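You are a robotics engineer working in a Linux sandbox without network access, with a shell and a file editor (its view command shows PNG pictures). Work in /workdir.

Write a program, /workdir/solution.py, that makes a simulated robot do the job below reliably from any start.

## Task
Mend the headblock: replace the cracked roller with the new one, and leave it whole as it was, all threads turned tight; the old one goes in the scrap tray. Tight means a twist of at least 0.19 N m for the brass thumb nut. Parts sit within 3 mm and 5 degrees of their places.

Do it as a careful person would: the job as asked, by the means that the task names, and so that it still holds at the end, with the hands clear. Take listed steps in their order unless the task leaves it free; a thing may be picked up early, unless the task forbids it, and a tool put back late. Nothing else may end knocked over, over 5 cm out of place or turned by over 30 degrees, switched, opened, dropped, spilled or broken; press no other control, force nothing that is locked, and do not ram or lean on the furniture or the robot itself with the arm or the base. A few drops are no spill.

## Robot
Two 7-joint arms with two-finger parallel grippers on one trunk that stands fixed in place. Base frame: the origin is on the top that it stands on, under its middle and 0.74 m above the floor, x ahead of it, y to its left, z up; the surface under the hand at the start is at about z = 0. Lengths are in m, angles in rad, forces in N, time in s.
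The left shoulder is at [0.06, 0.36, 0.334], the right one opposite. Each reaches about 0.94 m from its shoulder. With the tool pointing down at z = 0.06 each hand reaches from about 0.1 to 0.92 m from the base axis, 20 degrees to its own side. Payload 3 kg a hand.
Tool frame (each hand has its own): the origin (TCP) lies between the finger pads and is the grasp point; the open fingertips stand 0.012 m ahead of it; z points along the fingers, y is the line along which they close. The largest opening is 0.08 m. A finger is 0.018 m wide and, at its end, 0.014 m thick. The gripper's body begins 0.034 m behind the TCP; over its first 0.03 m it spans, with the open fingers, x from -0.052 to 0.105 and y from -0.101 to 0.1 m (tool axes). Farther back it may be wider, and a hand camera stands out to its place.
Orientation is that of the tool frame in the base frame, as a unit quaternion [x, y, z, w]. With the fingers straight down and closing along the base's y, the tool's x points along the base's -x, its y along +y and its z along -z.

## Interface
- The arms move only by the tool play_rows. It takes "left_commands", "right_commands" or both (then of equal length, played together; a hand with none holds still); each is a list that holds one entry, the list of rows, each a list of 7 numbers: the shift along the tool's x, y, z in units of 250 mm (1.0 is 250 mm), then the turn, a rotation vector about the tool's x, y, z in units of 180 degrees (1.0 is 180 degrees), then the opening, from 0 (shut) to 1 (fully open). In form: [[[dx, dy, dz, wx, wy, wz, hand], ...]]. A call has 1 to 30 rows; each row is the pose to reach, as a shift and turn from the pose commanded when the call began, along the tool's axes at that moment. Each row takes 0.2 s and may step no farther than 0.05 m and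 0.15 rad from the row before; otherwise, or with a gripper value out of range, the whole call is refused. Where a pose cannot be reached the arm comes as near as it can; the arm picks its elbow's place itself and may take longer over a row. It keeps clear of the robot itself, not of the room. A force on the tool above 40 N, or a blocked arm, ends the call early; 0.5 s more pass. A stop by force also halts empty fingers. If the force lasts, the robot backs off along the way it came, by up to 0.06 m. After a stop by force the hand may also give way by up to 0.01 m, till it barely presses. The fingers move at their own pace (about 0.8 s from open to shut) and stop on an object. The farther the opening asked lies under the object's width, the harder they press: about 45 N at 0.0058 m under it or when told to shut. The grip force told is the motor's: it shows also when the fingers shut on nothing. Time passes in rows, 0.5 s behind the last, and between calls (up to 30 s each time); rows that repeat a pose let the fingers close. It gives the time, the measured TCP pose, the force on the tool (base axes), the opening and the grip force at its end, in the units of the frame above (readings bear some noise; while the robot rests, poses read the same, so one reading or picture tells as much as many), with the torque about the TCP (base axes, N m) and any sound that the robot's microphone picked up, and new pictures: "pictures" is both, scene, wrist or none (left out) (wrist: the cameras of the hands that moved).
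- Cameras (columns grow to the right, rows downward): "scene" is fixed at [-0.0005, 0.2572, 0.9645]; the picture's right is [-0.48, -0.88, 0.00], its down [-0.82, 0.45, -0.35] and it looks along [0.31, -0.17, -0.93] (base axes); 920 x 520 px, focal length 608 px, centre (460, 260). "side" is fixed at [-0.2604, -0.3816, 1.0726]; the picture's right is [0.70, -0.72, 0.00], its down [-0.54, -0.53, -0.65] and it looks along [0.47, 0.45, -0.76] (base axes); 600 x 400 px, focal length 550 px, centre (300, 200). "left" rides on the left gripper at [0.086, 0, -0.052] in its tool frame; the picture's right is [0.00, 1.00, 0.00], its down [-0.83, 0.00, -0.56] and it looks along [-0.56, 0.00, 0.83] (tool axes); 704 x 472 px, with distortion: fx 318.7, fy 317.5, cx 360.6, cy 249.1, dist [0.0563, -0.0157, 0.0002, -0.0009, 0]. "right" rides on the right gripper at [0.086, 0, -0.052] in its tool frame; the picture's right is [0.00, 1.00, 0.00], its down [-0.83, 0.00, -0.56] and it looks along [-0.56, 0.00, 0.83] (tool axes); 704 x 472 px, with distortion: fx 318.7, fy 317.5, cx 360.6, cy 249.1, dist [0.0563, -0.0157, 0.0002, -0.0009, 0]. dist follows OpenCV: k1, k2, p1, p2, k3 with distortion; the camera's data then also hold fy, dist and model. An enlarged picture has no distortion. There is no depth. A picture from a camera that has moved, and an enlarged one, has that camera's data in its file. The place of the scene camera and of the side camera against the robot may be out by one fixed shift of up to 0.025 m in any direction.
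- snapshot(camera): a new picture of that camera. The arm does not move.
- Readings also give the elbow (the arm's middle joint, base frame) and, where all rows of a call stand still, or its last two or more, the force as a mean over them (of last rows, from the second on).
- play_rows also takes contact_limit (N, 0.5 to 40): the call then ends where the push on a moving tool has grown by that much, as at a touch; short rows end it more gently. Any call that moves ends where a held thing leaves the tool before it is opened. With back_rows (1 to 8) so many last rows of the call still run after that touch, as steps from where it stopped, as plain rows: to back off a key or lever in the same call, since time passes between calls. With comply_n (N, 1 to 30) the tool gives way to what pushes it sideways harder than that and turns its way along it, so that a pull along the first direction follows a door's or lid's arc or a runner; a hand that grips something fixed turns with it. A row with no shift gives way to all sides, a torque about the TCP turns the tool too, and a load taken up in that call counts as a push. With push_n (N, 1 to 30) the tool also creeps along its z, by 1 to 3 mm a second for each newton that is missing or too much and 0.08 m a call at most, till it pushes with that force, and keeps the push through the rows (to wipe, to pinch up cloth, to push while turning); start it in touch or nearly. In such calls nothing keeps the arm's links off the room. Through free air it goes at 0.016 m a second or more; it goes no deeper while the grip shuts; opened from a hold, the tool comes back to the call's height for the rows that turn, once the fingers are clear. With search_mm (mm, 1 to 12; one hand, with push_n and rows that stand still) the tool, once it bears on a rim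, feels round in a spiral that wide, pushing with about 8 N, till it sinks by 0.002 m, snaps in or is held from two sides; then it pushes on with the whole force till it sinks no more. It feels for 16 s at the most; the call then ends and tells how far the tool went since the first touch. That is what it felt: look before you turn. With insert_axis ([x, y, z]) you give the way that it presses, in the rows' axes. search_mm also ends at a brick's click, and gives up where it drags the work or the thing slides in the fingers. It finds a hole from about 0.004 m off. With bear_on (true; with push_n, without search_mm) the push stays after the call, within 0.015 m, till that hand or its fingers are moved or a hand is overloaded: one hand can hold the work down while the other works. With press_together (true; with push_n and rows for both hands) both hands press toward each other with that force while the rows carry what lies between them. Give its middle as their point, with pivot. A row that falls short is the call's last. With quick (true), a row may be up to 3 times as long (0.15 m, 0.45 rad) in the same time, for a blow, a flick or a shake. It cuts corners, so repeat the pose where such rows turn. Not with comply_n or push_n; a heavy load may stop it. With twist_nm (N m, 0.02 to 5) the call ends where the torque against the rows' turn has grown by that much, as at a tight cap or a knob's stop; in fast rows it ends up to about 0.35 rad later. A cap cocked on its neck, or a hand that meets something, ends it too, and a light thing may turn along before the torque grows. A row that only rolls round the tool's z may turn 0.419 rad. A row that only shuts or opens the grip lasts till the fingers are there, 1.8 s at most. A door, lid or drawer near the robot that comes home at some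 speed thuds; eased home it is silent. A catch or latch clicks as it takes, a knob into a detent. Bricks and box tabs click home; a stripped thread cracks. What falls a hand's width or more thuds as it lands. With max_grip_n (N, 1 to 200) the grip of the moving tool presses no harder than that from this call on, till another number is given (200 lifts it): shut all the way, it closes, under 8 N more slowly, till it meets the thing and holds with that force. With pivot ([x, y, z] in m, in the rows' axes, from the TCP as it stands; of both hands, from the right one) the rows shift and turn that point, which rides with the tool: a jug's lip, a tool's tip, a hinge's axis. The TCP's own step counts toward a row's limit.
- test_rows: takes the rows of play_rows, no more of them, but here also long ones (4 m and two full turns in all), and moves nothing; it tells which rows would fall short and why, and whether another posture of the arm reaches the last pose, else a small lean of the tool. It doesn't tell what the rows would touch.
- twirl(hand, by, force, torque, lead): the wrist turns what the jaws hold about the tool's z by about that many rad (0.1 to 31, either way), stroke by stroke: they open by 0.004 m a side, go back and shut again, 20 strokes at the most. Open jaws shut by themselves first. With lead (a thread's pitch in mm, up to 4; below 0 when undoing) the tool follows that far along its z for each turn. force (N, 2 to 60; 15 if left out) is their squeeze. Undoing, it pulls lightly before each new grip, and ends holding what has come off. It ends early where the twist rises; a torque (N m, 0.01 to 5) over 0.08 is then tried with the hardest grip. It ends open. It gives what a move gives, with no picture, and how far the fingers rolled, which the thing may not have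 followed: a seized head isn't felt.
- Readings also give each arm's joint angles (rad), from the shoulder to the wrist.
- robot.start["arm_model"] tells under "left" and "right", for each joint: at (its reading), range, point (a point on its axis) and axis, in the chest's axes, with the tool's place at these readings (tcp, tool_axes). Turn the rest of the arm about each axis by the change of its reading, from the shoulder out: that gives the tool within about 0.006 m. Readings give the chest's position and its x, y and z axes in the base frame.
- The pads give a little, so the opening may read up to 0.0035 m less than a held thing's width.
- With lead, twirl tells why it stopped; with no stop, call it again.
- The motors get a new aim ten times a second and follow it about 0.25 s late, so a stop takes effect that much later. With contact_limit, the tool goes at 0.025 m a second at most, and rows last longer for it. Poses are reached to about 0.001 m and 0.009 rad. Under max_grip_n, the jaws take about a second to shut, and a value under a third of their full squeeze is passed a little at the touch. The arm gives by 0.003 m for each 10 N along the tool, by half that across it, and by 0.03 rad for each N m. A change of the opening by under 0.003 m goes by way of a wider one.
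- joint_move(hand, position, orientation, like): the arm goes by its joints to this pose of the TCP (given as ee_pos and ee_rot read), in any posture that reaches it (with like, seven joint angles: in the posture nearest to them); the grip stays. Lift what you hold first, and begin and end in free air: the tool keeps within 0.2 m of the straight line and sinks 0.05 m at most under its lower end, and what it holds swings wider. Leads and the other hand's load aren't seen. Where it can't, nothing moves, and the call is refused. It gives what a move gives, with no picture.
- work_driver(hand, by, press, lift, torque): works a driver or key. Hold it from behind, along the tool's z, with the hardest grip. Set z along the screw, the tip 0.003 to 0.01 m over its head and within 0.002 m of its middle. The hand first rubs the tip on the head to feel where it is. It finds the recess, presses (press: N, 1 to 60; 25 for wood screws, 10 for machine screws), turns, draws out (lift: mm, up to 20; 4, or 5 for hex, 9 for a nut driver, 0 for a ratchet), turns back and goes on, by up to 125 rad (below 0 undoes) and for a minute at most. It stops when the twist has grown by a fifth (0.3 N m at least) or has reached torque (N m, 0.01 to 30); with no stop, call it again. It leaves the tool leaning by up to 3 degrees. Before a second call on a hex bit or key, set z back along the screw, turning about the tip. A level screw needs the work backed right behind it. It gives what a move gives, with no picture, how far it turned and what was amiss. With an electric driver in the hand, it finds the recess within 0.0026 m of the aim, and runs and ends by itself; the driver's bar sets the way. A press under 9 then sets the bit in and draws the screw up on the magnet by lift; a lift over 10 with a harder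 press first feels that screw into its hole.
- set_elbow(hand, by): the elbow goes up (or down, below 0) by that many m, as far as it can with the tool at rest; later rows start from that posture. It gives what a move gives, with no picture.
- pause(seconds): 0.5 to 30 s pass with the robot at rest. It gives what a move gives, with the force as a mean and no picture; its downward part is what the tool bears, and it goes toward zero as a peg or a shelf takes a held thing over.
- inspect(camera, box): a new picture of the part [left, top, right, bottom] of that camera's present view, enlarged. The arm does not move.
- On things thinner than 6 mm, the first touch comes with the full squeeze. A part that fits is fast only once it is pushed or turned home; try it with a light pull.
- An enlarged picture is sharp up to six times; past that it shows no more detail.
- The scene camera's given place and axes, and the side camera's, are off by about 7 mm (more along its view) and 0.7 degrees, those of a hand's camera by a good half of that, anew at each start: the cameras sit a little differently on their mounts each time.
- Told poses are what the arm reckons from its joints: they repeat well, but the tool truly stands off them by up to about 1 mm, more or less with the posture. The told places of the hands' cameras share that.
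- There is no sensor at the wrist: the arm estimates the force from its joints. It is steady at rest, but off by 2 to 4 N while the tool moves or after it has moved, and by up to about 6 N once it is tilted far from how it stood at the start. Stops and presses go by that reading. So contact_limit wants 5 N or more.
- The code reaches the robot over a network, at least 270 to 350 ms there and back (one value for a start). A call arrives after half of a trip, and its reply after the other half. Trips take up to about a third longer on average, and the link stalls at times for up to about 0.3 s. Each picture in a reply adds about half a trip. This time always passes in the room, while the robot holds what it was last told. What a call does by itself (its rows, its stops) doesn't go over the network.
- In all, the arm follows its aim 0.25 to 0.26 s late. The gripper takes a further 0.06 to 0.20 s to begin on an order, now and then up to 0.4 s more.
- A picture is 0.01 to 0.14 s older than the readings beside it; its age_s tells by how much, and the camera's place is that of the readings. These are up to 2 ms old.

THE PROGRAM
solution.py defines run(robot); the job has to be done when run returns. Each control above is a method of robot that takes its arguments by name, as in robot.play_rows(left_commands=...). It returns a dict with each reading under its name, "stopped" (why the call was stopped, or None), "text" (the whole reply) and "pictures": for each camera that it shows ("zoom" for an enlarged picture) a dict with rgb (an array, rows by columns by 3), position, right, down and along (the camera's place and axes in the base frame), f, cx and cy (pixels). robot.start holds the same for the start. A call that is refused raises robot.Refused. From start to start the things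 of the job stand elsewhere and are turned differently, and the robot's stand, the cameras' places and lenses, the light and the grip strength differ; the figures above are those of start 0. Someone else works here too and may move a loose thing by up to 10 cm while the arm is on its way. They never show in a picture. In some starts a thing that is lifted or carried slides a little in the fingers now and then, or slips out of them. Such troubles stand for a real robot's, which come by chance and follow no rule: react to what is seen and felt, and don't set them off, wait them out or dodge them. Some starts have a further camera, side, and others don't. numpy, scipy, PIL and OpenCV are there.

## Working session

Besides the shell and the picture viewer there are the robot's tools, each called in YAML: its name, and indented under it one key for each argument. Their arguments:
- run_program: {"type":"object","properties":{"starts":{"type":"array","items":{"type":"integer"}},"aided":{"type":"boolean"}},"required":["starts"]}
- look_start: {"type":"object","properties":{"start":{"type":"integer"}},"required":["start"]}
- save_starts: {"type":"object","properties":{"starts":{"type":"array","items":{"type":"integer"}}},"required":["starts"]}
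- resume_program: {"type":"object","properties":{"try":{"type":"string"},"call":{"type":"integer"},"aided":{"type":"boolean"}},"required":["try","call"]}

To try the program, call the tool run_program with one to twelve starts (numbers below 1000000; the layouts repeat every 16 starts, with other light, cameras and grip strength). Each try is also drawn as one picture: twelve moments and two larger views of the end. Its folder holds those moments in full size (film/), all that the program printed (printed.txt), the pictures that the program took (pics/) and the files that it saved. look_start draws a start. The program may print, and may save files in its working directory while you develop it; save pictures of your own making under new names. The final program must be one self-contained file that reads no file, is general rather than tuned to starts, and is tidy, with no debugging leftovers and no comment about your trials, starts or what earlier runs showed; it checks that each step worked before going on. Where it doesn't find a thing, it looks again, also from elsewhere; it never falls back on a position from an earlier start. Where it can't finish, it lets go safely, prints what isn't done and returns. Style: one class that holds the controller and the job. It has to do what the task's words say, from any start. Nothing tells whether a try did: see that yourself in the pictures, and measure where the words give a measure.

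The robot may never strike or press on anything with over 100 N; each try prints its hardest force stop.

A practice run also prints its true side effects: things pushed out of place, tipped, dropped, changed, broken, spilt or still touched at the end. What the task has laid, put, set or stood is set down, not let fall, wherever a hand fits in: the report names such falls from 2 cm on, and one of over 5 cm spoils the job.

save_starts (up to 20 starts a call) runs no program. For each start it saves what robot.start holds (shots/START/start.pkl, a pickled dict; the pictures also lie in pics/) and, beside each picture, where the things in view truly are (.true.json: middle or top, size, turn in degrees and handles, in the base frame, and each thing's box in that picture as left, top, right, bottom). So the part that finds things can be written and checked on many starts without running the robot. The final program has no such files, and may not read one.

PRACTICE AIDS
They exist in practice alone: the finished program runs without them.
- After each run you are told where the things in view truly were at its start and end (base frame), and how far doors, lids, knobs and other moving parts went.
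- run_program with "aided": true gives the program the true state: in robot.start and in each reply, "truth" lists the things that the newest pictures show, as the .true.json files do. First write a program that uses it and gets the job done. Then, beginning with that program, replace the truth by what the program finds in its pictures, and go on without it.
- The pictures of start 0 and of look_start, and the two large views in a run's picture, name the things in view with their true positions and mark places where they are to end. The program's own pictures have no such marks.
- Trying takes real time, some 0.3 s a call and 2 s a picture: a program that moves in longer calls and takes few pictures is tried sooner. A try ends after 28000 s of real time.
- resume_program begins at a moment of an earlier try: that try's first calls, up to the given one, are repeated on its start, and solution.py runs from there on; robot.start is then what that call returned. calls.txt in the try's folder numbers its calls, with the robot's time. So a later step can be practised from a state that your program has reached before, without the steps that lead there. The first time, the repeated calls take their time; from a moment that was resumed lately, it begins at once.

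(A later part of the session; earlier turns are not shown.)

run_program:
  starts: [280,281,282,283,284,285,286,287,288,289,290,291]

```text
start 280: the program ran to its end; ended at 1090 s after 463 calls; force stops 0; side effects: none; picture: runs/063_start280/film.png
truly, at the start (base frame, m): headblock middle [0.211, 0.114, 0.035], turned -103.0 degrees; new roller middle [0.362, 0.259, 0.01], turned 106.0 degrees; head cover middle [0.211, 0.114, 0.053], turned -103.0 degrees; brass thumb nut middle [0.229, 0.19, 0.065], turned -103.0 degrees; brass thumb nut middle [0.193, 0.038, 0.065], turned -103.0 degrees; cracked roller middle [0.191, 0.082, 0.034], turned -103.0 degrees; scrap tray top [0.29, -0.085, 0.004], turned -99.0 degrees; green tile block middle [0.56, 0.46, 0.048], turned 89.0 degrees; headblock leaflet middle [0.557, 0.076, 0.133], turned -100.0 degrees; green tour shirt middle [0.343, 0.591, 0.032], its own corners (two of the hem, then the upper outer ends) [[0.264, 0.587, 0.001], [0.336, 0.595, 0.001], [0.392, 0.493, 0.001], [0.288, 0.668, 0.001]], the middle of its top edge [0.427, 0.569, 0.005], 20% lying open; step two key middle [0.485, 0.789, 0.123], slid to -0.0 (shut 0.0, open 0.003); step one key middle [0.443, 0.789, 0.123], slid to -0.0 (shut 0.0, open 0.003); green spares tray middle [0.264, 0.372, 0.006], turned -89.0 degrees; step five key middle [0.611, 0.789, 0.123], slid to -0.0 (shut 0.0, open 0.003); step six key middle [0.653, 0.789, 0.123], slid to -0.0 (shut 0.0, open 0.003); fifth c synthesiser key middle [0.275, 0.795, 0.124], turned to -0.0 degrees (shut 0.0, open 4.0)
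truly, at the end (base frame, m): headblock middle [0.209, 0.111, 0.035], turned -103.0 degrees; new roller middle [0.189, 0.079, 0.034], turned -177.0 degrees; head cover middle [0.209, 0.111, 0.052], turned -103.0 degrees; brass thumb nut middle [0.227, 0.187, 0.065], turned -69.0 degrees; brass thumb nut middle [0.191, 0.035, 0.065], turned -26.0 degrees; cracked roller middle [0.291, -0.083, 0.014], turned -24.0 degrees; scrap tray top [0.29, -0.085, 0.004], turned -99.0 degrees; scrap tray middle [0.29, -0.085, 0.014], turned -99.0 degrees; headblock leaflet middle [0.557, 0.076, 0.133], turned -100.0 degrees; red tour shirt middle [0.337, -0.369, 0.032], its own corners (two of the hem, then the upper outer ends) [[0.416, -0.365, 0.001], [0.344, -0.373, 0.001], [0.288, -0.271, 0.001], [0.392, -0.446, 0.001]], the middle of its top edge [0.253, -0.347, 0.005], 20% lying open; green tile block middle [0.56, 0.46, 0.048], turned 89.0 degrees; red pedal lead middle [0.305, -0.491, -0.009]
truly, parts that move: step two key slides from 0 (shut) to 3 (open) mm: -0 at the start, -0 to -0 on the way, -0 at the end; step one key slides from 0 (shut) to 3 (open) mm: -0 at the start, -0 to -0 on the way, -0 at the end; step five key slides from 0 (shut) to 3 (open) mm: -0 at the start, -0 to -0 on the way, -0 at the end; step six key slides from 0 (shut) to 3 (open) mm: -0 at the start, -0 to -0 on the way, -0 at the end; fifth c synthesiser key turns from 0 (shut) to 4 (open) degrees: -0 at the start, -0 to -0 on the way, -0 at the end; step three key slides from 0 (shut) to 3 (open) mm: -0 at the start, -0 to -0 on the way, -0 at the end; step four key slides from 0 (shut) to 3 (open) mm: -0 at the start, -0 to -0 on the way, -0 at the end
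do up the second nut: the nut now lies out of easy reach.
do up the second nut: the nut now lies out of easy reach.
The headblock is mended.

start 281: the program ran to its end; ended at 1161 s after 484 calls; force stops 0; side effects: none; picture: runs/063_start281/film.png
truly, at the start (base frame, m): headblock middle [0.164, 0.01, 0.035], turned -73.0 degrees; new roller middle [0.145, 0.182, 0.01], turned -7.0 degrees; head cover middle [0.164, 0.01, 0.053], turned -73.0 degrees; brass thumb nut middle [0.141, 0.085, 0.065], turned -73.0 degrees; brass thumb nut middle [0.186, -0.064, 0.065], turned -73.0 degrees; cracked roller middle [0.162, -0.028, 0.034], turned -73.0 degrees; scrap tray top [0.325, -0.205, 0.004], turned -84.0 degrees; headblock leaflet middle [0.547, -0.083, 0.133], turned -78.0 degrees; green tile block middle [0.56, 0.36, 0.048], turned 89.0 degrees; scrap tray middle [0.325, -0.205, 0.014], turned -84.0 degrees; red tour shirt middle [0.337, -0.469, 0.032], its own corners (two of the hem, then the upper outer ends) [[0.416, -0.465, 0.001], [0.344, -0.473, 0.001], [0.288, -0.371, 0.001], [0.392, -0.546, 0.001]], the middle of its top edge [0.253, -0.447, 0.005], 20% lying open; green spares tray middle [0.295, 0.221, 0.006], turned -93.0 degrees
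truly, at the end (base frame, m): headblock middle [0.164, 0.01, 0.035], turned -73.0 degrees; new roller middle [0.163, -0.029, 0.034], turned 24.0 degrees; head cover middle [0.164, 0.009, 0.052], turned -74.0 degrees; brass thumb nut middle [0.142, 0.084, 0.065], turned 169.0 degrees; brass thumb nut middle [0.186, -0.065, 0.065], turned -79.0 degrees; cracked roller middle [0.325, -0.205, 0.014], turned -86.0 degrees; scrap tray top [0.325, -0.205, 0.004], turned -84.0 degrees; scrap tray middle [0.325, -0.205, 0.014], turned -84.0 degrees; headblock leaflet middle [0.547, -0.083, 0.133], turned -78.0 degrees; red tour shirt middle [0.337, -0.469, 0.032], its own corners (two of the hem, then the upper outer ends) [[0.416, -0.465, 0.001], [0.344, -0.473, 0.001], [0.288, -0.371, 0.001], [0.392, -0.546, 0.001]], the middle of its top edge [0.253, -0.447, 0.005], 20% lying open; red pedal lead middle [0.305, -0.591, -0.009]; yellow pedal lead middle [0.305, -0.607, -0.009]
truly, parts that move: step five key slides from 0 (shut) to 3 (open) mm: -0 at the start, -0 to -0 on the way, -0 at the end; step six key slides from 0 (shut) to 3 (open) mm: -0 at the start, -0 to -0 on the way, -0 at the end; step seven key slides from 0 (shut) to 3 (open) mm: -0 at the start, -0 to -0 on the way, -0 at the end; drum machine run key slides from 0 (shut) to 3 (open) mm: -0 at the start, -0 to -0 on the way, -0 at the end; step four key slides from 0 (shut) to 3 (open) mm: -0 at the start, -0 to -0 on the way, -0 at the end; step three key slides from 0 (shut) to 3 (open) mm: -0 at the start, -0 to -0 on the way, -0 at the end; step two key slides from 0 (shut) to 3 (open) mm: -0 at the start, -0 to -0 on the way, -0 at the end; step one key slides from 0 (shut) to 3 (open) mm: -0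 at the start, -0 to -0 on the way, -0 at the end
The headblock is mended.

start 282: the program ran to its end; ended at 1217 s after 545 calls; force stops 0; side effects: none; picture: runs/063_start282/film.png
truly, at the start (base frame, m): headblock middle [0.215, 0.032, 0.035], turned -118.0 degrees; new roller middle [0.262, 0.188, 0.01], turned 5.0 degrees; head cover middle [0.215, 0.032, 0.053], turned -118.0 degrees; brass thumb nut middle [0.252, 0.101, 0.065], turned -118.0 degrees; brass thumb nut middle [0.179, -0.037, 0.065], turned -118.0 degrees; cracked roller middle [0.188, 0.005, 0.034], turned -118.0 degrees; scrap tray top [0.283, -0.187, 0.004], turned -76.0 degrees; green tile block middle [0.51, 0.41, 0.048], turned 89.0 degrees; headblock leaflet middle [0.459, 0.142, 0.133], turned -80.0 degrees; green tour shirt middle [0.293, 0.541, 0.032], its own corners (two of the hem, then the upper outer ends) [[0.214, 0.537, 0.001], [0.286, 0.545, 0.001], [0.342, 0.443, 0.001], [0.238, 0.618, 0.001]], the middle of its top edge [0.377, 0.519, 0.005], 20% lying open; green spares tray middle [0.23, 0.307, 0.006], turned -108.0 degrees; scrap tray middle [0.283, -0.187, 0.014], turned -76.0 degrees; step four key middle [0.519, 0.739, 0.123], slid to -0.0 (shut 0.0, open 0.003); step three key middle [0.477, 0.739, 0.123], slid to -0.0 (shut 0.0, open 0.003); step five key middle [0.561, 0.739, 0.123], slid to -0.0 (shut 0.0, open 0.003); step two key middle [0.435, 0.739, 0.123], slid to -0.0 (shut 0.0, open 0.003)
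truly, at the end (base frame, m): headblock middle [0.214, 0.033, 0.035], turned -119.0 degrees; new roller middle [0.186, 0.007, 0.034], turned -159.0 degrees; head cover middle [0.214, 0.033, 0.052], turned -119.0 degrees; brass thumb nut middle [0.252, 0.101, 0.065], turned -127.0 degrees; brass thumb nut middle [0.176, -0.035, 0.065], turned 72.0 degrees; cracked roller middle [0.283, -0.185, 0.014], turned -103.0 degrees; scrap tray top [0.283, -0.187, 0.004], turned -76.0 degrees; scrap tray middle [0.283, -0.187, 0.014], turned -76.0 degrees; red tour shirt middle [0.287, -0.419, 0.032], its own corners (two of the hem, then the upper outer ends) [[0.366, -0.415, 0.001], [0.294, -0.423, 0.001], [0.238, -0.321, 0.001], [0.342, -0.496, 0.001]], the middle of its top edge [0.203, -0.397, 0.005], 20% lying open; headblock leaflet middle [0.459, 0.142, 0.133], turned -80.0 degrees; red pedal lead middle [0.255, -0.541, -0.009]; yellow pedal lead middle [0.255, -0.557, -0.009]; green pedal lead middle [0.255, -0.573, -0.009]; blue pedal lead middle [0.255, -0.59, -0.009]
truly, parts that move: step four key slides from 0 (shut) to 3 (open) mm: -0 at the start, -0 to -0 on the way, -0 at the end; step three key slides from 0 (shut) to 3 (open) mm: -0 at the start, -0 to -0 on the way, -0 at the end; step five key slides from 0 (shut) to 3 (open) mm: -0 at the start, -0 to -0 on the way, -0 at the end; step two key slides from 0 (shut) to 3 (open) mm: -0 at the start, -0 to -0 on the way, -0 at the end; step six key slides from 0 (shut) to 3 (open) mm: -0 at the start, -0 to -0 on the way, -0 at the end; step seven key slides from 0 (shut) to 3 (open) mm: -0 at the start, -0 to -0 on the way, -0 at the end; step eight key slides from 0 (shut) to 3 (open) mm: -0 at the start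, -0 to -0 on the way, -0 at the end
do up the second nut: the nut slipped out of the fingers.
The headblock is mended.

start 283: the program ran to its end; ended at 1110 s after 472 calls; force stops 0; side effects: none; picture: runs/063_start283/film.png
truly, at the start (base frame, m): headblock middle [0.258, 0.101, 0.035], turned -130.0 degrees; new roller middle [0.236, 0.308, 0.014], turned -112.0 degrees; head cover middle [0.258, 0.101, 0.053], turned -130.0 degrees; brass thumb nut middle [0.308, 0.16, 0.065], turned -130.0 degrees; brass thumb nut middle [0.208, 0.041, 0.065], turned -130.0 degrees; scrap tray top [0.254, -0.142, 0.004], turned -103.0 degrees; green tile block middle [0.56, 0.41, 0.048], turned 89.0 degrees; green tour shirt middle [0.343, 0.541, 0.032], its own corners (two of the hem, then the upper outer ends) [[0.264, 0.537, 0.001], [0.336, 0.545, 0.001], [0.392, 0.443, 0.001], [0.288, 0.618, 0.001]], the middle of its top edge [0.427, 0.519, 0.005], 20% lying open; headblock leaflet middle [0.556, 0.144, 0.133], turned -76.0 degrees; step two key middle [0.485, 0.739, 0.123], slid to -0.0 (shut 0.0, open 0.003); step three key middle [0.527, 0.739, 0.123], slid to -0.0 (shut 0.0, open 0.003); step one key middle [0.443, 0.739, 0.123], slid to -0.0 (shut 0.0, open 0.003); step four key middle [0.569, 0.739, 0.123], slid to -0.0 (shut 0.0, open 0.003); step five key middle [0.611, 0.739, 0.123], slid to -0.0 (shut 0.0, open 0.003); step six key middle [0.653, 0.739, 0.123], slid to -0.0 (shut 0.0, open 0.003); green spares tray middle [0.267, 0.322, 0.006], turned -90.0 degrees
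truly, at the end (base frame, m): headblock middle [0.257, 0.1, 0.035], turned -130.0 degrees; new roller middle [0.225, 0.08, 0.034], turned 173.0 degrees; head cover middle [0.257, 0.099, 0.052], turned -130.0 degrees; brass thumb nut middle [0.308, 0.16, 0.065], turned -127.0 degrees; brass thumb nut middle [0.207, 0.04, 0.065], turned -141.0 degrees; cracked roller middle [0.254, -0.142, 0.014], turned 155.0 degrees; scrap tray top [0.254, -0.142, 0.004], turned -103.0 degrees; scrap tray middle [0.254, -0.142, 0.014], turned -103.0 degrees; red tour shirt middle [0.337, -0.419, 0.032], its own corners (two of the hem, then the upper outer ends) [[0.416, -0.415, 0.001], [0.344, -0.423, 0.001], [0.288, -0.321, 0.001], [0.392, -0.496, 0.001]], the middle of its top edge [0.253, -0.397, 0.005], 20% lying open; step four key middle [0.569, 0.739, 0.123], slid to -0.0 (shut 0.0, open 0.003); step five key middle [0.611, 0.739, 0.123], slid to -0.0 (shut 0.0, open 0.003); step three key middle [0.527, 0.739, 0.123], slid to -0.0 (shut 0.0, open 0.003); step six key middle [0.653, 0.739, 0.123], slid to -0.0 (shut 0.0, open 0.003); step two key middle [0.485, 0.739, 0.123], slid to -0.0 (shut 0.0, open 0.003); step seven key middle [0.695, 0.739, 0.123], slid to -0.0 (shut 0.0, open 0.003); step one key middle [0.443, 0.739, 0.123], slid to -0.0 (shut 0.0, open 0.003)
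truly, parts that move: step two key slides from 0 (shut) to 3 (open) mm: -0 at the start, -0 to -0 on the way, -0 at the end; step three key slides from 0 (shut) to 3 (open) mm: -0 at the start, -0 to -0 on the way, -0 at the end; step one key slides from 0 (shut) to 3 (open) mm: -0 at the start, -0 to -0 on the way, -0 at the end; step four key slides from 0 (shut) to 3 (open) mm: -0 at the start, -0 to -0 on the way, -0 at the end; step five key slides from 0 (shut) to 3 (open) mm: -0 at the start, -0 to -0 on the way, -0 at the end; step six key slides from 0 (shut) to 3 (open) mm: -0 at the start, -0 to -0 on the way, -0 at the end; step seven key slides from 0 (shut) to 3 (open) mm: -0 at the start, -0 to -0 on the way, -0 at the end; fourth a synthesiser key turns from 0 (shut) to 4 (open) degrees: -0 at the start, -0 to -0 on the way, -0 at the end
take off the second nut: the nut slipped out of the fingers.
put the cover on: the cover slipped out of the fingers.
The headblock is mended.

start 284: the program ran to its end; ended at 993 s after 413 calls; force stops 0; side effects: none; picture: runs/063_start284/film.png
truly, at the start (base frame, m): headblock middle [0.25, 0.123, 0.035], turned -80.0 degrees; new roller middle [0.367, 0.246, 0.01], turned -110.0 degrees; head cover middle [0.25, 0.123, 0.053], turned -80.0 degrees; brass thumb nut middle [0.237, 0.2, 0.065], turned -80.0 degrees; brass thumb nut middle [0.263, 0.046, 0.065], turned -80.0 degrees; cracked roller middle [0.244, 0.085, 0.034], turned -80.0 degrees; scrap tray top [0.282, -0.089, 0.004], turned -108.0 degrees; green tile block middle [0.56, 0.46, 0.048], turned 89.0 degrees; headblock leaflet middle [0.542, 0.154, 0.133], turned -88.0 degrees; green tour shirt middle [0.343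, 0.591, 0.032], its own corners (two of the hem, then the upper outer ends) [[0.264, 0.587, 0.001], [0.336, 0.595, 0.001], [0.392, 0.493, 0.001], [0.288, 0.668, 0.001]], the middle of its top edge [0.427, 0.569, 0.005], 20% lying open; scrap tray middle [0.282, -0.089, 0.014], turned -108.0 degrees; step two key middle [0.485, 0.789, 0.123], slid to -0.0 (shut 0.0, open 0.003); step three key middle [0.527, 0.789, 0.123], slid to -0.0 (shut 0.0, open 0.003); green spares tray middle [0.272, 0.324, 0.006], turned -90.0 degrees; step one key middle [0.443, 0.789, 0.123], slid to -0.0 (shut 0.0, open 0.003); step four key middle [0.569, 0.789, 0.123], slid to -0.0 (shut 0.0, open 0.003)
truly, at the end (base frame, m): headblock middle [0.25, 0.123, 0.035], turned -81.0 degrees; new roller middle [0.244, 0.085, 0.034], turned -145.0 degrees; head cover middle [0.251, 0.124, 0.052], turned -81.0 degrees; brass thumb nut middle [0.238, 0.2, 0.065], turned -24.0 degrees; brass thumb nut middle [0.263, 0.046, 0.065], turned -58.0 degrees; cracked roller middle [0.284, -0.087, 0.014], turned -115.0 degrees; scrap tray top [0.282, -0.089, 0.004], turned -108.0 degrees; scrap tray middle [0.282, -0.089, 0.014], turned -108.0 degrees; red tour shirt middle [0.337, -0.369, 0.032], its own corners (two of the hem, then the upper outer ends) [[0.416, -0.365, 0.001], [0.344, -0.373, 0.001], [0.288, -0.271, 0.001], [0.392, -0.446, 0.001]], the middle of its top edge [0.253, -0.347, 0.005], 20% lying open; headblock leaflet middle [0.542, 0.154, 0.133], turned -88.0 degrees; green tile block middle [0.56, 0.46, 0.048], turned 89.0 degrees; red pedal lead middle [0.305, -0.491, -0.009]; green spares tray middle [0.272, 0.324, 0.006], turned -90.0 degrees; step four key middle [0.569, 0.789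, 0.123], slid to -0.0 (shut 0.0, open 0.003)
truly, parts that move: step two key slides from 0 (shut) to 3 (open) mm: -0 at the start, -0 to -0 on the way, -0 at the end; step three key slides from 0 (shut) to 3 (open) mm: -0 at the start, -0 to -0 on the way, -0 at the end; step one key slides from 0 (shut) to 3 (open) mm: -0 at the start, -0 to -0 on the way, -0 at the end; step four key slides from 0 (shut) to 3 (open) mm: -0 at the start, -0 to -0 on the way, -0 at the end; step five key slides from 0 (shut) to 3 (open) mm: -0 at the start, -0 to -0 on the way, -0 at the end
The headblock is mended.

start 285: the program ran to its end; ended at 1032 s after 450 calls; force stops 0; side effects: none; picture: runs/063_start285/film.png
truly, at the start (base frame, m): headblock middle [0.303, -0.039, 0.035], turned -137.0 degrees; new roller middle [0.124, 0.157, 0.01], turned 144.0 degrees; head cover middle [0.303, -0.039, 0.053], turned -137.0 degrees; brass thumb nut middle [0.361, 0.014, 0.065], turned -137.0 degrees; brass thumb nut middle [0.246, -0.092, 0.065], turned -137.0 degrees; cracked roller middle [0.268, -0.054, 0.034], turned -137.0 degrees; scrap tray top [0.296, -0.313, 0.004], turned -116.0 degrees; green tile block middle [0.56, 0.26, 0.048], turned 89.0 degrees; headblock leaflet middle [0.543, -0.022, 0.133], turned -86.0 degrees; scrap tray middle [0.296, -0.313, 0.014], turned -116.0 degrees; green spares tray middle [0.32, 0.171, 0.006], turned -77.0 degrees; green tour shirt middle [0.343, 0.391, 0.032], its own corners (two of the hem, then the upper outer ends) [[0.264, 0.387, 0.001], [0.336, 0.395, 0.001], [0.392, 0.293, 0.001], [0.288, 0.468, 0.001]], the middle of its top edge [0.427, 0.369, 0.005], 20% lying open; red tour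 shirt middle [0.337, -0.569, 0.032], its own corners (two of the hem, then the upper outer ends) [[0.416, -0.565, 0.001], [0.344, -0.573, 0.001], [0.288, -0.471, 0.001], [0.392, -0.646, 0.001]], the middle of its top edge [0.253, -0.547, 0.005], 20% lying open; step two key middle [0.485, 0.589, 0.123], slid to -0.0 (shut 0.0, open 0.003)
truly, at the end (base frame, m): headblock middle [0.302, -0.038, 0.035], turned -138.0 degrees; new roller middle [0.268, -0.053, 0.034], turned 175.0 degrees; head cover middle [0.303, -0.038, 0.052], turned -138.0 degrees; brass thumb nut middle [0.36, 0.014, 0.065], turned -104.0 degrees; brass thumb nut middle [0.245, -0.091, 0.065], turned -150.0 degrees; cracked roller middle [0.296, -0.31, 0.014], turned -115.0 degrees; scrap tray top [0.296, -0.313, 0.004], turned -116.0 degrees; scrap tray middle [0.296, -0.313, 0.014], turned -116.0 degrees; red tour shirt middle [0.337, -0.569, 0.032], its own corners (two of the hem, then the upper outer ends) [[0.416, -0.565, 0.001], [0.344, -0.573, 0.001], [0.288, -0.471, 0.001], [0.392, -0.646, 0.001]], the middle of its top edge [0.253, -0.547, 0.005], 20% lying open; headblock leaflet middle [0.543, -0.022, 0.133], turned -86.0 degrees; red pedal lead middle [0.305, -0.691, -0.009]; yellow pedal lead middle [0.305, -0.707, -0.009]
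truly, parts that move: step two key slides from 0 (shut) to 3 (open) mm: -0 at the start, -0 to -0 on the way, -0 at the end; step one key slides from 0 (shut) to 3 (open) mm: -0 at the start, -0 to -0 on the way, -0 at the end; drum machine power switch turns from -7 (shut) to 7 (open) degrees: -7 at the start, -7 to -7 on the way, -7 at the end; step four key slides from 0 (shut) to 3 (open) mm: -0 at the start, -0 to -0 on the way, -0 at the end; step five key slides from 0 (shut) to 3 (open) mm: -0 at the start, -0 to -0 on the way, -0 at the end; step three key slides from 0 (shut) to 3 (open) mm: -0 at the start, -0 to -0 on the way, -0 at the end; drum machine run key slides from 0 (shut) to 3 (open) mm: -0 at the start, -0 to -0 on the way, -0 at the end; drum machine tempo knob turns from 0 (shut) to 270 (open) degrees: 135 at the start, 135 to 135 on the way, 135 at the end
The headblock is mended.

start 286: the program ran to its end; ended at 1190 s after 540 calls; force stops 0; side effects: none; picture: runs/063_start286/film.png
truly, at the start (base frame, m): headblock middle [0.267, 0.136, 0.035], turned -106.0 degrees; new roller middle [0.296, 0.352, 0.014], turned -165.0 degrees; head cover middle [0.267, 0.136, 0.053], turned -106.0 degrees; brass thumb nut middle [0.288, 0.211, 0.065], turned -106.0 degrees; brass thumb nut middle [0.245, 0.061, 0.065], turned -106.0 degrees; cracked roller middle [0.245, 0.105, 0.034], turned -106.0 degrees; scrap tray top [0.291, -0.128, 0.004], turned -58.0 degrees; green tile block middle [0.56, 0.46, 0.048], turned 89.0 degrees; green spares tray middle [0.319, 0.383, 0.006], turned -96.0 degrees; green tour shirt middle [0.343, 0.591, 0.032], its own corners (two of the hem, then the upper outer ends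) [[0.264, 0.587, 0.001], [0.336, 0.595, 0.001], [0.392, 0.493, 0.001], [0.288, 0.668, 0.001]], the middle of its top edge [0.427, 0.569, 0.005], 20% lying open; headblock leaflet middle [0.532, 0.141, 0.133], turned -99.0 degrees; step one key middle [0.443, 0.789, 0.123], slid to -0.0 (shut 0.0, open 0.003); step two key middle [0.485, 0.789, 0.123], slid to -0.0 (shut 0.0, open 0.003); fifth c synthesiser key middle [0.275, 0.795, 0.124], turned to -0.0 degrees (shut 0.0, open 4.0); fourth b synthesiser key middle [0.253, 0.789, 0.124], turned to -0.0 degrees (shut 0.0, open 4.0)
truly, at the end (base frame, m): headblock middle [0.266, 0.136, 0.035], turned -106.0 degrees; new roller middle [0.245, 0.105, 0.034], turned -122.0 degrees; head cover middle [0.266, 0.136, 0.052], turned -106.0 degrees; brass thumb nut middle [0.287, 0.211, 0.065], turned -31.0 degrees; brass thumb nut middle [0.245, 0.061, 0.065], turned -100.0 degrees; cracked roller middle [0.291, -0.129, 0.014], turned -55.0 degrees; scrap tray top [0.291, -0.128, 0.004], turned -58.0 degrees; scrap tray middle [0.291, -0.128, 0.014], turned -58.0 degrees; red tour shirt middle [0.337, -0.369, 0.032], its own corners (two of the hem, then the upper outer ends) [[0.416, -0.365, 0.001], [0.344, -0.373, 0.001], [0.288, -0.271, 0.001], [0.392, -0.446, 0.001]], the middle of its top edge [0.253, -0.347, 0.005], 20% lying open; headblock leaflet middle [0.532, 0.141, 0.133], turned -99.0 degrees; green pedal lead middle [0.305, -0.523, -0.009]; green tile block middle [0.56, 0.46, 0.048], turned 89.0 degrees
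truly, parts that move: step one key slides from 0 (shut) to 3 (open) mm: -0 at the start, -0 to -0 on the way, -0 at the end; step two key slides from 0 (shut) to 3 (open) mm: -0 at the start, -0 to -0 on the way, -0 at the end; fifth c synthesiser key turns from 0 (shut) to 4 (open) degrees: -0 at the start, -0 to -0 on the way, -0 at the end; fourth b synthesiser key turns from 0 (shut) to 4 (open) degrees: -0 at the start, -0 to -0 on the way, -0 at the end
put the cover on: the seat of the cover does not show.
The headblock is mended.

start 287: the program ran to its end; ended at 986 s after 409 calls; force stops 0; side effects: none; picture: runs/063_start287/film.png
truly, at the start (base frame, m): headblock middle [0.213, 0.116, 0.035], turned -76.0 degrees; new roller middle [0.332, 0.354, 0.01], turned 139.0 degrees; head cover middle [0.213, 0.116, 0.053], turned -76.0 degrees; brass thumb nut middle [0.194, 0.192, 0.065], turned -76.0 degrees; brass thumb nut middle [0.231, 0.04, 0.065], turned -76.0 degrees; cracked roller middle [0.209, 0.078, 0.034], turned -76.0 degrees; scrap tray top [0.274, -0.143, 0.004], turned -77.0 degrees; green tile block middle [0.51, 0.46, 0.048], turned 89.0 degrees; green tour shirt middle [0.293, 0.591, 0.032], its own corners (two of the hem, then the upper outer ends) [[0.214, 0.587, 0.001], [0.286, 0.595, 0.001], [0.342, 0.493, 0.001], [0.238, 0.668, 0.001]], the middle of its top edge [0.377, 0.569, 0.005], 20% lying open; step one key middle [0.393, 0.789, 0.123], slid to -0.0 (shut 0.0, open 0.003); headblock leaflet middle [0.498, 0.123, 0.133], turned -98.0 degrees; step two key middle [0.435, 0.789, 0.123], slid to -0.0 (shut 0.0, open 0.003); step three key middle [0.477, 0.789, 0.123], slid to -0.0 (shut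 0.0, open 0.003); step four key middle [0.519, 0.789, 0.123], slid to -0.0 (shut 0.0, open 0.003); step five key middle [0.561, 0.789, 0.123], slid to -0.0 (shut 0.0, open 0.003); step six key middle [0.603, 0.789, 0.123], slid to -0.0 (shut 0.0, open 0.003)
truly, at the end (base frame, m): headblock middle [0.213, 0.113, 0.035], turned -76.0 degrees; new roller middle [0.21, 0.076, 0.034], turned 37.0 degrees; head cover middle [0.213, 0.114, 0.052], turned -75.0 degrees; brass thumb nut middle [0.194, 0.189, 0.065], turned -33.0 degrees; brass thumb nut middle [0.232, 0.038, 0.065], turned 167.0 degrees; cracked roller middle [0.29, -0.138, 0.014], turned -71.0 degrees; scrap tray top [0.275, -0.143, 0.004], turned -76.0 degrees; scrap tray middle [0.275, -0.143, 0.014], turned -76.0 degrees; red tour shirt middle [0.287, -0.369, 0.032], its own corners (two of the hem, then the upper outer ends) [[0.366, -0.365, 0.001], [0.294, -0.373, 0.001], [0.238, -0.271, 0.001], [0.342, -0.446, 0.001]], the middle of its top edge [0.203, -0.347, 0.005], 20% lying open; headblock leaflet middle [0.498, 0.123, 0.133], turned -98.0 degrees; red pedal lead middle [0.255, -0.491, -0.009]; green tile block middle [0.51, 0.46, 0.048], turned 89.0 degrees; step five key middle [0.561, 0.789, 0.123], slid to -0.0 (shut 0.0, open 0.003); step six key middle [0.603, 0.789, 0.123], slid to -0.0 (shut 0.0, open 0.003)
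truly, parts that move: step one key slides from 0 (shut) to 3 (open) mm: -0 at the start, -0 to -0 on the way, -0 at the end; step two key slides from 0 (shut) to 3 (open) mm: -0 at the start, -0 to -0 on the way, -0 at the end; step three key slides from 0 (shut) to 3 (open) mm: -0 at the start, -0 to -0 on the way, -0 at the end; step four key slides from 0 (shut) to 3 (open) mm: -0 at the start, -0 to -0 on the way, -0 at the end; step five key slides from 0 (shut) to 3 (open) mm: -0 at the start, -0 to -0 on the way, -0 at the end; step six key slides from 0 (shut) to 3 (open) mm: -0 at the start, -0 to -0 on the way, -0 at the end
The headblock is mended.

start 288: the program ran to its end; ended at 966 s after 408 calls; force stops 0; side effects: none; picture: runs/063_start288/film.png
truly, at the start (base frame, m): headblock middle [0.311, 0.155, 0.035], turned -96.0 degrees; new roller middle [0.209, 0.159, 0.01], turned -91.0 degrees; head cover middle [0.311, 0.155, 0.053], turned -96.0 degrees; brass thumb nut middle [0.319, 0.233, 0.065], turned -96.0 degrees; brass thumb nut middle [0.303, 0.078, 0.065], turned -96.0 degrees; cracked roller middle [0.296, 0.121, 0.034], turned -96.0 degrees; scrap tray top [0.183, -0.045, 0.004], turned -176.0 degrees; headblock leaflet middle [0.501, 0.133, 0.133], turned -88.0 degrees; green tile block middle [0.51, 0.46, 0.048], turned 89.0 degrees; green tour shirt middle [0.293, 0.591, 0.032], its own corners (two of the hem, then the upper outer ends) [[0.214, 0.587, 0.001], [0.286, 0.595, 0.001], [0.342, 0.493, 0.001], [0.238, 0.668, 0.001]], the middle of its top edge [0.377, 0.569, 0.005], 20% lying open; step three key middle [0.477, 0.789, 0.123], slid to -0.0 (shut 0.0, open 0.003); step four key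 middle [0.519, 0.789, 0.123], slid to -0.0 (shut 0.0, open 0.003); step five key middle [0.561, 0.789, 0.123], slid to -0.0 (shut 0.0, open 0.003); step six key middle [0.603, 0.789, 0.123], slid to -0.0 (shut 0.0, open 0.003); step seven key middle [0.645, 0.789, 0.123], slid to -0.0 (shut 0.0, open 0.003); green spares tray middle [0.22, 0.361, 0.006], turned -78.0 degrees
truly, at the end (base frame, m): headblock middle [0.312, 0.155, 0.035], turned -96.0 degrees; new roller middle [0.296, 0.121, 0.034], turned -116.0 degrees; head cover middle [0.311, 0.156, 0.052], turned -96.0 degrees; brass thumb nut middle [0.32, 0.233, 0.065], turned -178.0 degrees; brass thumb nut middle [0.304, 0.078, 0.065], turned -115.0 degrees; cracked roller middle [0.181, -0.043, 0.014], turned -115.0 degrees; scrap tray top [0.183, -0.045, 0.004], turned -176.0 degrees; scrap tray middle [0.183, -0.045, 0.014], turned -176.0 degrees; headblock leaflet middle [0.501, 0.133, 0.133], turned -88.0 degrees; red tour shirt middle [0.287, -0.369, 0.032], its own corners (two of the hem, then the upper outer ends) [[0.366, -0.365, 0.001], [0.294, -0.373, 0.001], [0.238, -0.271, 0.001], [0.342, -0.446, 0.001]], the middle of its top edge [0.203, -0.347, 0.005], 20% lying open; green spares tray middle [0.22, 0.361, 0.006], turned -78.0 degrees; green tile block middle [0.51, 0.46, 0.048], turned 89.0 degrees; step five key middle [0.561, 0.789, 0.123], slid to -0.0 (shut 0.0, open 0.003); step six key middle [0.603, 0.789, 0.123], slid to -0.0 (shut 0.0, open 0.003)
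truly, parts that move: step three key slides from 0 (shut) to 3 (open) mm: -0 at the start, -0 to -0 on the way, -0 at the end; step four key slides from 0 (shut) to 3 (open) mm: -0 at the start, -0 to -0 on the way, -0 at the end; step five key slides from 0 (shut) to 3 (open) mm: -0 at the start, -0 to -0 on the way, -0 at the end; step six key slides from 0 (shut) to 3 (open) mm: -0 at the start, -0 to -0 on the way, -0 at the end; step seven key slides from 0 (shut) to 3 (open) mm: -0 at the start, -0 to -0 on the way, -0 at the end
The headblock is mended.

start 289: the program ran to its end; ended at 1200 s after 523 calls; force stops 0; side effects: none; picture: runs/063_start289/film.png
truly, at the start (base frame, m): headblock middle [0.308, 0.093, 0.035], turned -122.0 degrees; new roller middle [0.303, 0.262, 0.01], turned -50.0 degrees; head cover middle [0.308, 0.093, 0.053], turned -122.0 degrees; brass thumb nut middle [0.35, 0.159, 0.065], turned -122.0 degrees; brass thumb nut middle [0.267, 0.027, 0.065], turned -122.0 degrees; cracked roller middle [0.279, 0.069, 0.034], turned -122.0 degrees; scrap tray top [0.308, -0.149, 0.004], turned -90.0 degrees; green tile block middle [0.56, 0.46, 0.048], turned 89.0 degrees; headblock leaflet middle [0.544, 0.193, 0.133], turned -97.0 degrees; green spares tray middle [0.304, 0.376, 0.006], turned -94.0 degrees; green tour shirt middle [0.343, 0.591, 0.032], its own corners (two of the hem, then the upper outer ends) [[0.264, 0.587, 0.001], [0.336, 0.595, 0.001], [0.392, 0.493, 0.001], [0.288, 0.668, 0.001]], the middle of its top edge [0.427, 0.569, 0.005], 20% lying open
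truly, at the end (base frame, m): headblock middle [0.306, 0.089, 0.035], turned -122.0 degrees; new roller middle [0.277, 0.064, 0.034], turned -23.0 degrees; head cover middle [0.306, 0.089, 0.052], turned -121.0 degrees; brass thumb nut middle [0.347, 0.155, 0.065], turned 74.0 degrees; brass thumb nut middle [0.265, 0.022, 0.065], turned -66.0 degrees; cracked roller middle [0.31, -0.149, 0.014], turned 154.0 degrees; scrap tray top [0.308, -0.15, 0.004], turned -90.0 degrees; scrap tray middle [0.308, -0.15, 0.014], turned -90.0 degrees; red tour shirt middle [0.337, -0.369, 0.032], its own corners (two of the hem, then the upper outer ends) [[0.416, -0.365, 0.001], [0.344, -0.373, 0.001], [0.288, -0.271, 0.001], [0.392, -0.446, 0.001]], the middle of its top edge [0.253, -0.347, 0.005], 20% lying open; red pedal lead middle [0.305, -0.491, -0.009]; yellow pedal lead middle [0.305, -0.507, -0.009]; green pedal lead middle [0.305, -0.523, -0.009]; headblock leaflet middle [0.544, 0.193, 0.133], turned -97.0 degrees; blue pedal lead middle [0.305, -0.54, -0.009]; green tile block middle [0.56, 0.46, 0.048], turned 89.0 degrees
put the cracked roller in the scrap tray: the cracked roller slipped out of the fingers.
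do up the first nut: the nut slipped out of the fingers.
do up the first nut: the nut slipped out of the fingers.
The headblock is mended.

start 290: the program ran to its end; ended at 1000 s after 436 calls; force stops 0; side effects: none; picture: runs/063_start290/film.png
truly, at the start (base frame, m): headblock middle [0.366, 0.168, 0.035], turned -88.0 degrees; new roller middle [0.256, 0.208, 0.01], turned -175.0 degrees; head cover middle [0.366, 0.168, 0.053], turned -88.0 degrees; brass thumb nut middle [0.363, 0.246, 0.065], turned -88.0 degrees; brass thumb nut middle [0.369, 0.09, 0.065], turned -88.0 degrees; cracked roller middle [0.355, 0.131, 0.034], turned -88.0 degrees; scrap tray top [0.288, -0.103, 0.004], turned 72.0 degrees; headblock leaflet middle [0.538, 0.107, 0.133], turned -90.0 degrees; green tile block middle [0.56, 0.46, 0.048], turned 89.0 degrees; green tour shirt middle [0.343, 0.591, 0.032], its own corners (two of the hem, then the upper outer ends) [[0.264, 0.587, 0.001], [0.336, 0.595, 0.001], [0.392, 0.493, 0.001], [0.288, 0.668, 0.001]], the middle of its top edge [0.427, 0.569, 0.005], 20% lying open; step two key middle [0.485, 0.789, 0.123], slid to -0.0 (shut 0.0, open 0.003); step one key middle [0.443, 0.789, 0.123], slid to -0.0 (shut 0.0, open 0.003); step three key middle [0.527, 0.789, 0.123], slid to -0.0 (shut 0.0, open 0.003); green spares tray middle [0.296, 0.38, 0.006], turned -82.0 degrees; step four key middle [0.569, 0.789, 0.123], slid to -0.0 (shut 0.0, open 0.003); step five key middle [0.611, 0.789, 0.123], slid to -0.0 (shut 0.0, open 0.003)
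truly, at the end (base frame, m): headblock middle [0.365, 0.167, 0.035], turned -88.0 degrees; new roller middle [0.354, 0.131, 0.034], turned 150.0 degrees; head cover middle [0.365, 0.168, 0.052], turned -88.0 degrees; brass thumb nut middle [0.362, 0.245, 0.065], turned -97.0 degrees; brass thumb nut middle [0.368, 0.089, 0.065], turned -50.0 degrees; cracked roller middle [0.289, -0.102, 0.014], turned -115.0 degrees; scrap tray top [0.288, -0.103, 0.004], turned 72.0 degrees; scrap tray middle [0.288, -0.103, 0.014], turned 72.0 degrees; red tour shirt middle [0.337, -0.369, 0.032], its own corners (two of the hem, then the upper outer ends) [[0.416, -0.365, 0.001], [0.344, -0.373, 0.001], [0.288, -0.271, 0.001], [0.392, -0.446, 0.001]], the middle of its top edge [0.253, -0.347, 0.005], 20% lying open; headblock leaflet middle [0.538, 0.107, 0.133], turned -90.0 degrees; red pedal lead middle [0.305, -0.491, -0.009]; green tile block middle [0.56, 0.46, 0.048], turned 89.0 degrees; yellow pedal lead middle [0.305, -0.507, -0.009]; step four key middle [0.569, 0.789, 0.123], slid to -0.0 (shut 0.0, open 0.003)
truly, parts that move: step two key slides from 0 (shut) to 3 (open) mm: -0 at the start, -0 to -0 on the way, -0 at the end; step one key slides from 0 (shut) to 3 (open) mm: -0 at the start, -0 to -0 on the way, -0 at the end; step three key slides from 0 (shut) to 3 (open) mm: -0 at the start, -0 to -0 on the way, -0 at the end; step four key slides from 0 (shut) to 3 (open) mm: -0 at the start, -0 to -0 on the way, -0 at the end; step five key slides from 0 (shut) to 3 (open) mm: -0 at the start, -0 to -0 on the way, -0 at the end
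The headblock is mended.

start 291: the program ran to its end; ended at 1120 s after 484 calls; force stops 0; side effects: none; picture: runs/063_start291/film.png
truly, at the start (base frame, m): headblock middle [0.236, 0.025, 0.035], turned -87.0 degrees; new roller middle [0.066, 0.143, 0.01], turned 16.0 degrees; head cover middle [0.236, 0.025, 0.053], turned -87.0 degrees; brass thumb nut middle [0.232, 0.103, 0.065], turned -87.0 degrees; brass thumb nut middle [0.241, -0.053, 0.065], turned -87.0 degrees; cracked roller middle [0.226, -0.012, 0.034], turned -87.0 degrees; scrap tray top [0.236, -0.183, 0.004], turned -84.0 degrees; green tile block middle [0.56, 0.36, 0.048], turned 89.0 degrees; headblock leaflet middle [0.482, -0.008, 0.133], turned -79.0 degrees; green tour shirt middle [0.343, 0.491, 0.032], its own corners (two of the hem, then the upper outer ends) [[0.264, 0.487, 0.001], [0.336, 0.495, 0.001], [0.392, 0.393, 0.001], [0.288, 0.568, 0.001]], the middle of its top edge [0.427, 0.469, 0.005], 20% lying open; green spares tray middle [0.27, 0.26, 0.006], turned -90.0 degrees; red tour shirt middle [0.337, -0.469, 0.032], its own corners (two of the hem, then the upper outer ends) [[0.416, -0.465, 0.001], [0.344, -0.473, 0.001], [0.288, -0.371, 0.001], [0.392, -0.546, 0.001]], the middle of its top edge [0.253, -0.447, 0.005], 20% lying open; red pedal plug middle [0.593, -0.59, -0.005], turned 92.0 degrees
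truly, at the end (base frame, m): headblock middle [0.236, 0.025, 0.035], turned -87.0 degrees; new roller middle [0.226, -0.011, 0.034], turned -42.0 degrees; head cover middle [0.236, 0.024, 0.052], turned -87.0 degrees; brass thumb nut middle [0.233, 0.103, 0.065], turned -57.0 degrees; brass thumb nut middle [0.24, -0.053, 0.065], turned -141.0 degrees; cracked roller middle [0.237, -0.186, 0.014], turned -85.0 degrees; scrap tray top [0.236, -0.184, 0.004], turned -84.0 degrees; scrap tray middle [0.236, -0.184, 0.014], turned -84.0 degrees; headblock leaflet middle [0.482, -0.008, 0.133], turned -79.0 degrees; red tour shirt middle [0.337, -0.469, 0.032], its own corners (two of the hem, then the upper outer ends) [[0.416, -0.465, 0.001], [0.344, -0.473, 0.001], [0.288, -0.371, 0.001], [0.392, -0.546, 0.001]], the middle of its top edge [0.253, -0.447, 0.005], 20% lying open
truly, parts that move: step five key slides from 0 (shut) to 3 (open) mm: -0 at the start, -0 to -0 on the way, -0 at the end; step six key slides from 0 (shut) to 3 (open) mm: -0 at the start, -0 to -0 on the way, -0 at the end; step seven key slides from 0 (shut) to 3 (open) mm: -0 at the start, -0 to -0 on the way, -0 at the end; step eight key slides from 0 (shut) to 3 (open) mm: -0 at the start, -0 to -0 on the way, -0 at the end; drum machine voice knob turns from 0 (shut) to 120 (open) degrees: 0 at the start, 0 to 0 on the way, 0 at the end; drum machine run key slides from 0 (shut) to 3 (open) mm: -0 at the start, -0 to -0 on the way, -0 at the end; step four key slides from 0 (shut) to 3 (open) mm: -0 at the start, -0 to -0 on the way, -0 at the end; step three key slides from 0 (shut) to 3 (open) mm: -0 at the start, -0 to -0 on the way, -0 at the end
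The headblock is mended.
```

```bash
cd /workdir && ls runs/063_start280 && cat runs/063_start280/printed.txt && tail -25 runs/063_start280/calls.txt | cut -c1-260
```

```text
calls.txt
film
film.png
pics
printed.txt
solution.py
do up the second nut: the nut now lies out of easy reach.
do up the second nut: the nut now lies out of easy reach.
The headblock is mended.
439 1048.2 s play_rows
440 1053.3 s play_rows
441 1059.8 s play_rows
442 1060.8 s play_rows
443 1061.9 s play_rows
444 1062.9 s play_rows
445 1064.2 s play_rows
446 1065.3 s play_rows
447 1065.7 s snapshot
448 1067.7 s play_rows
449 1068.0 s snapshot
450 1069.8 s play_rows
451 1070.2 s test_rows
452 1073.7 s play_rows
453 1074.0 s snapshot
454 1074.6 s test_rows
455 1078.1 s play_rows
456 1078.5 s snapshot
457 1079.1 s test_rows
458 1082.2 s play_rows
459 1082.5 s snapshot
460 1084.5 s test_rows
461 1087.8 s play_rows
462 1088.2 s snapshot
463 1089.7 s play_rows
```

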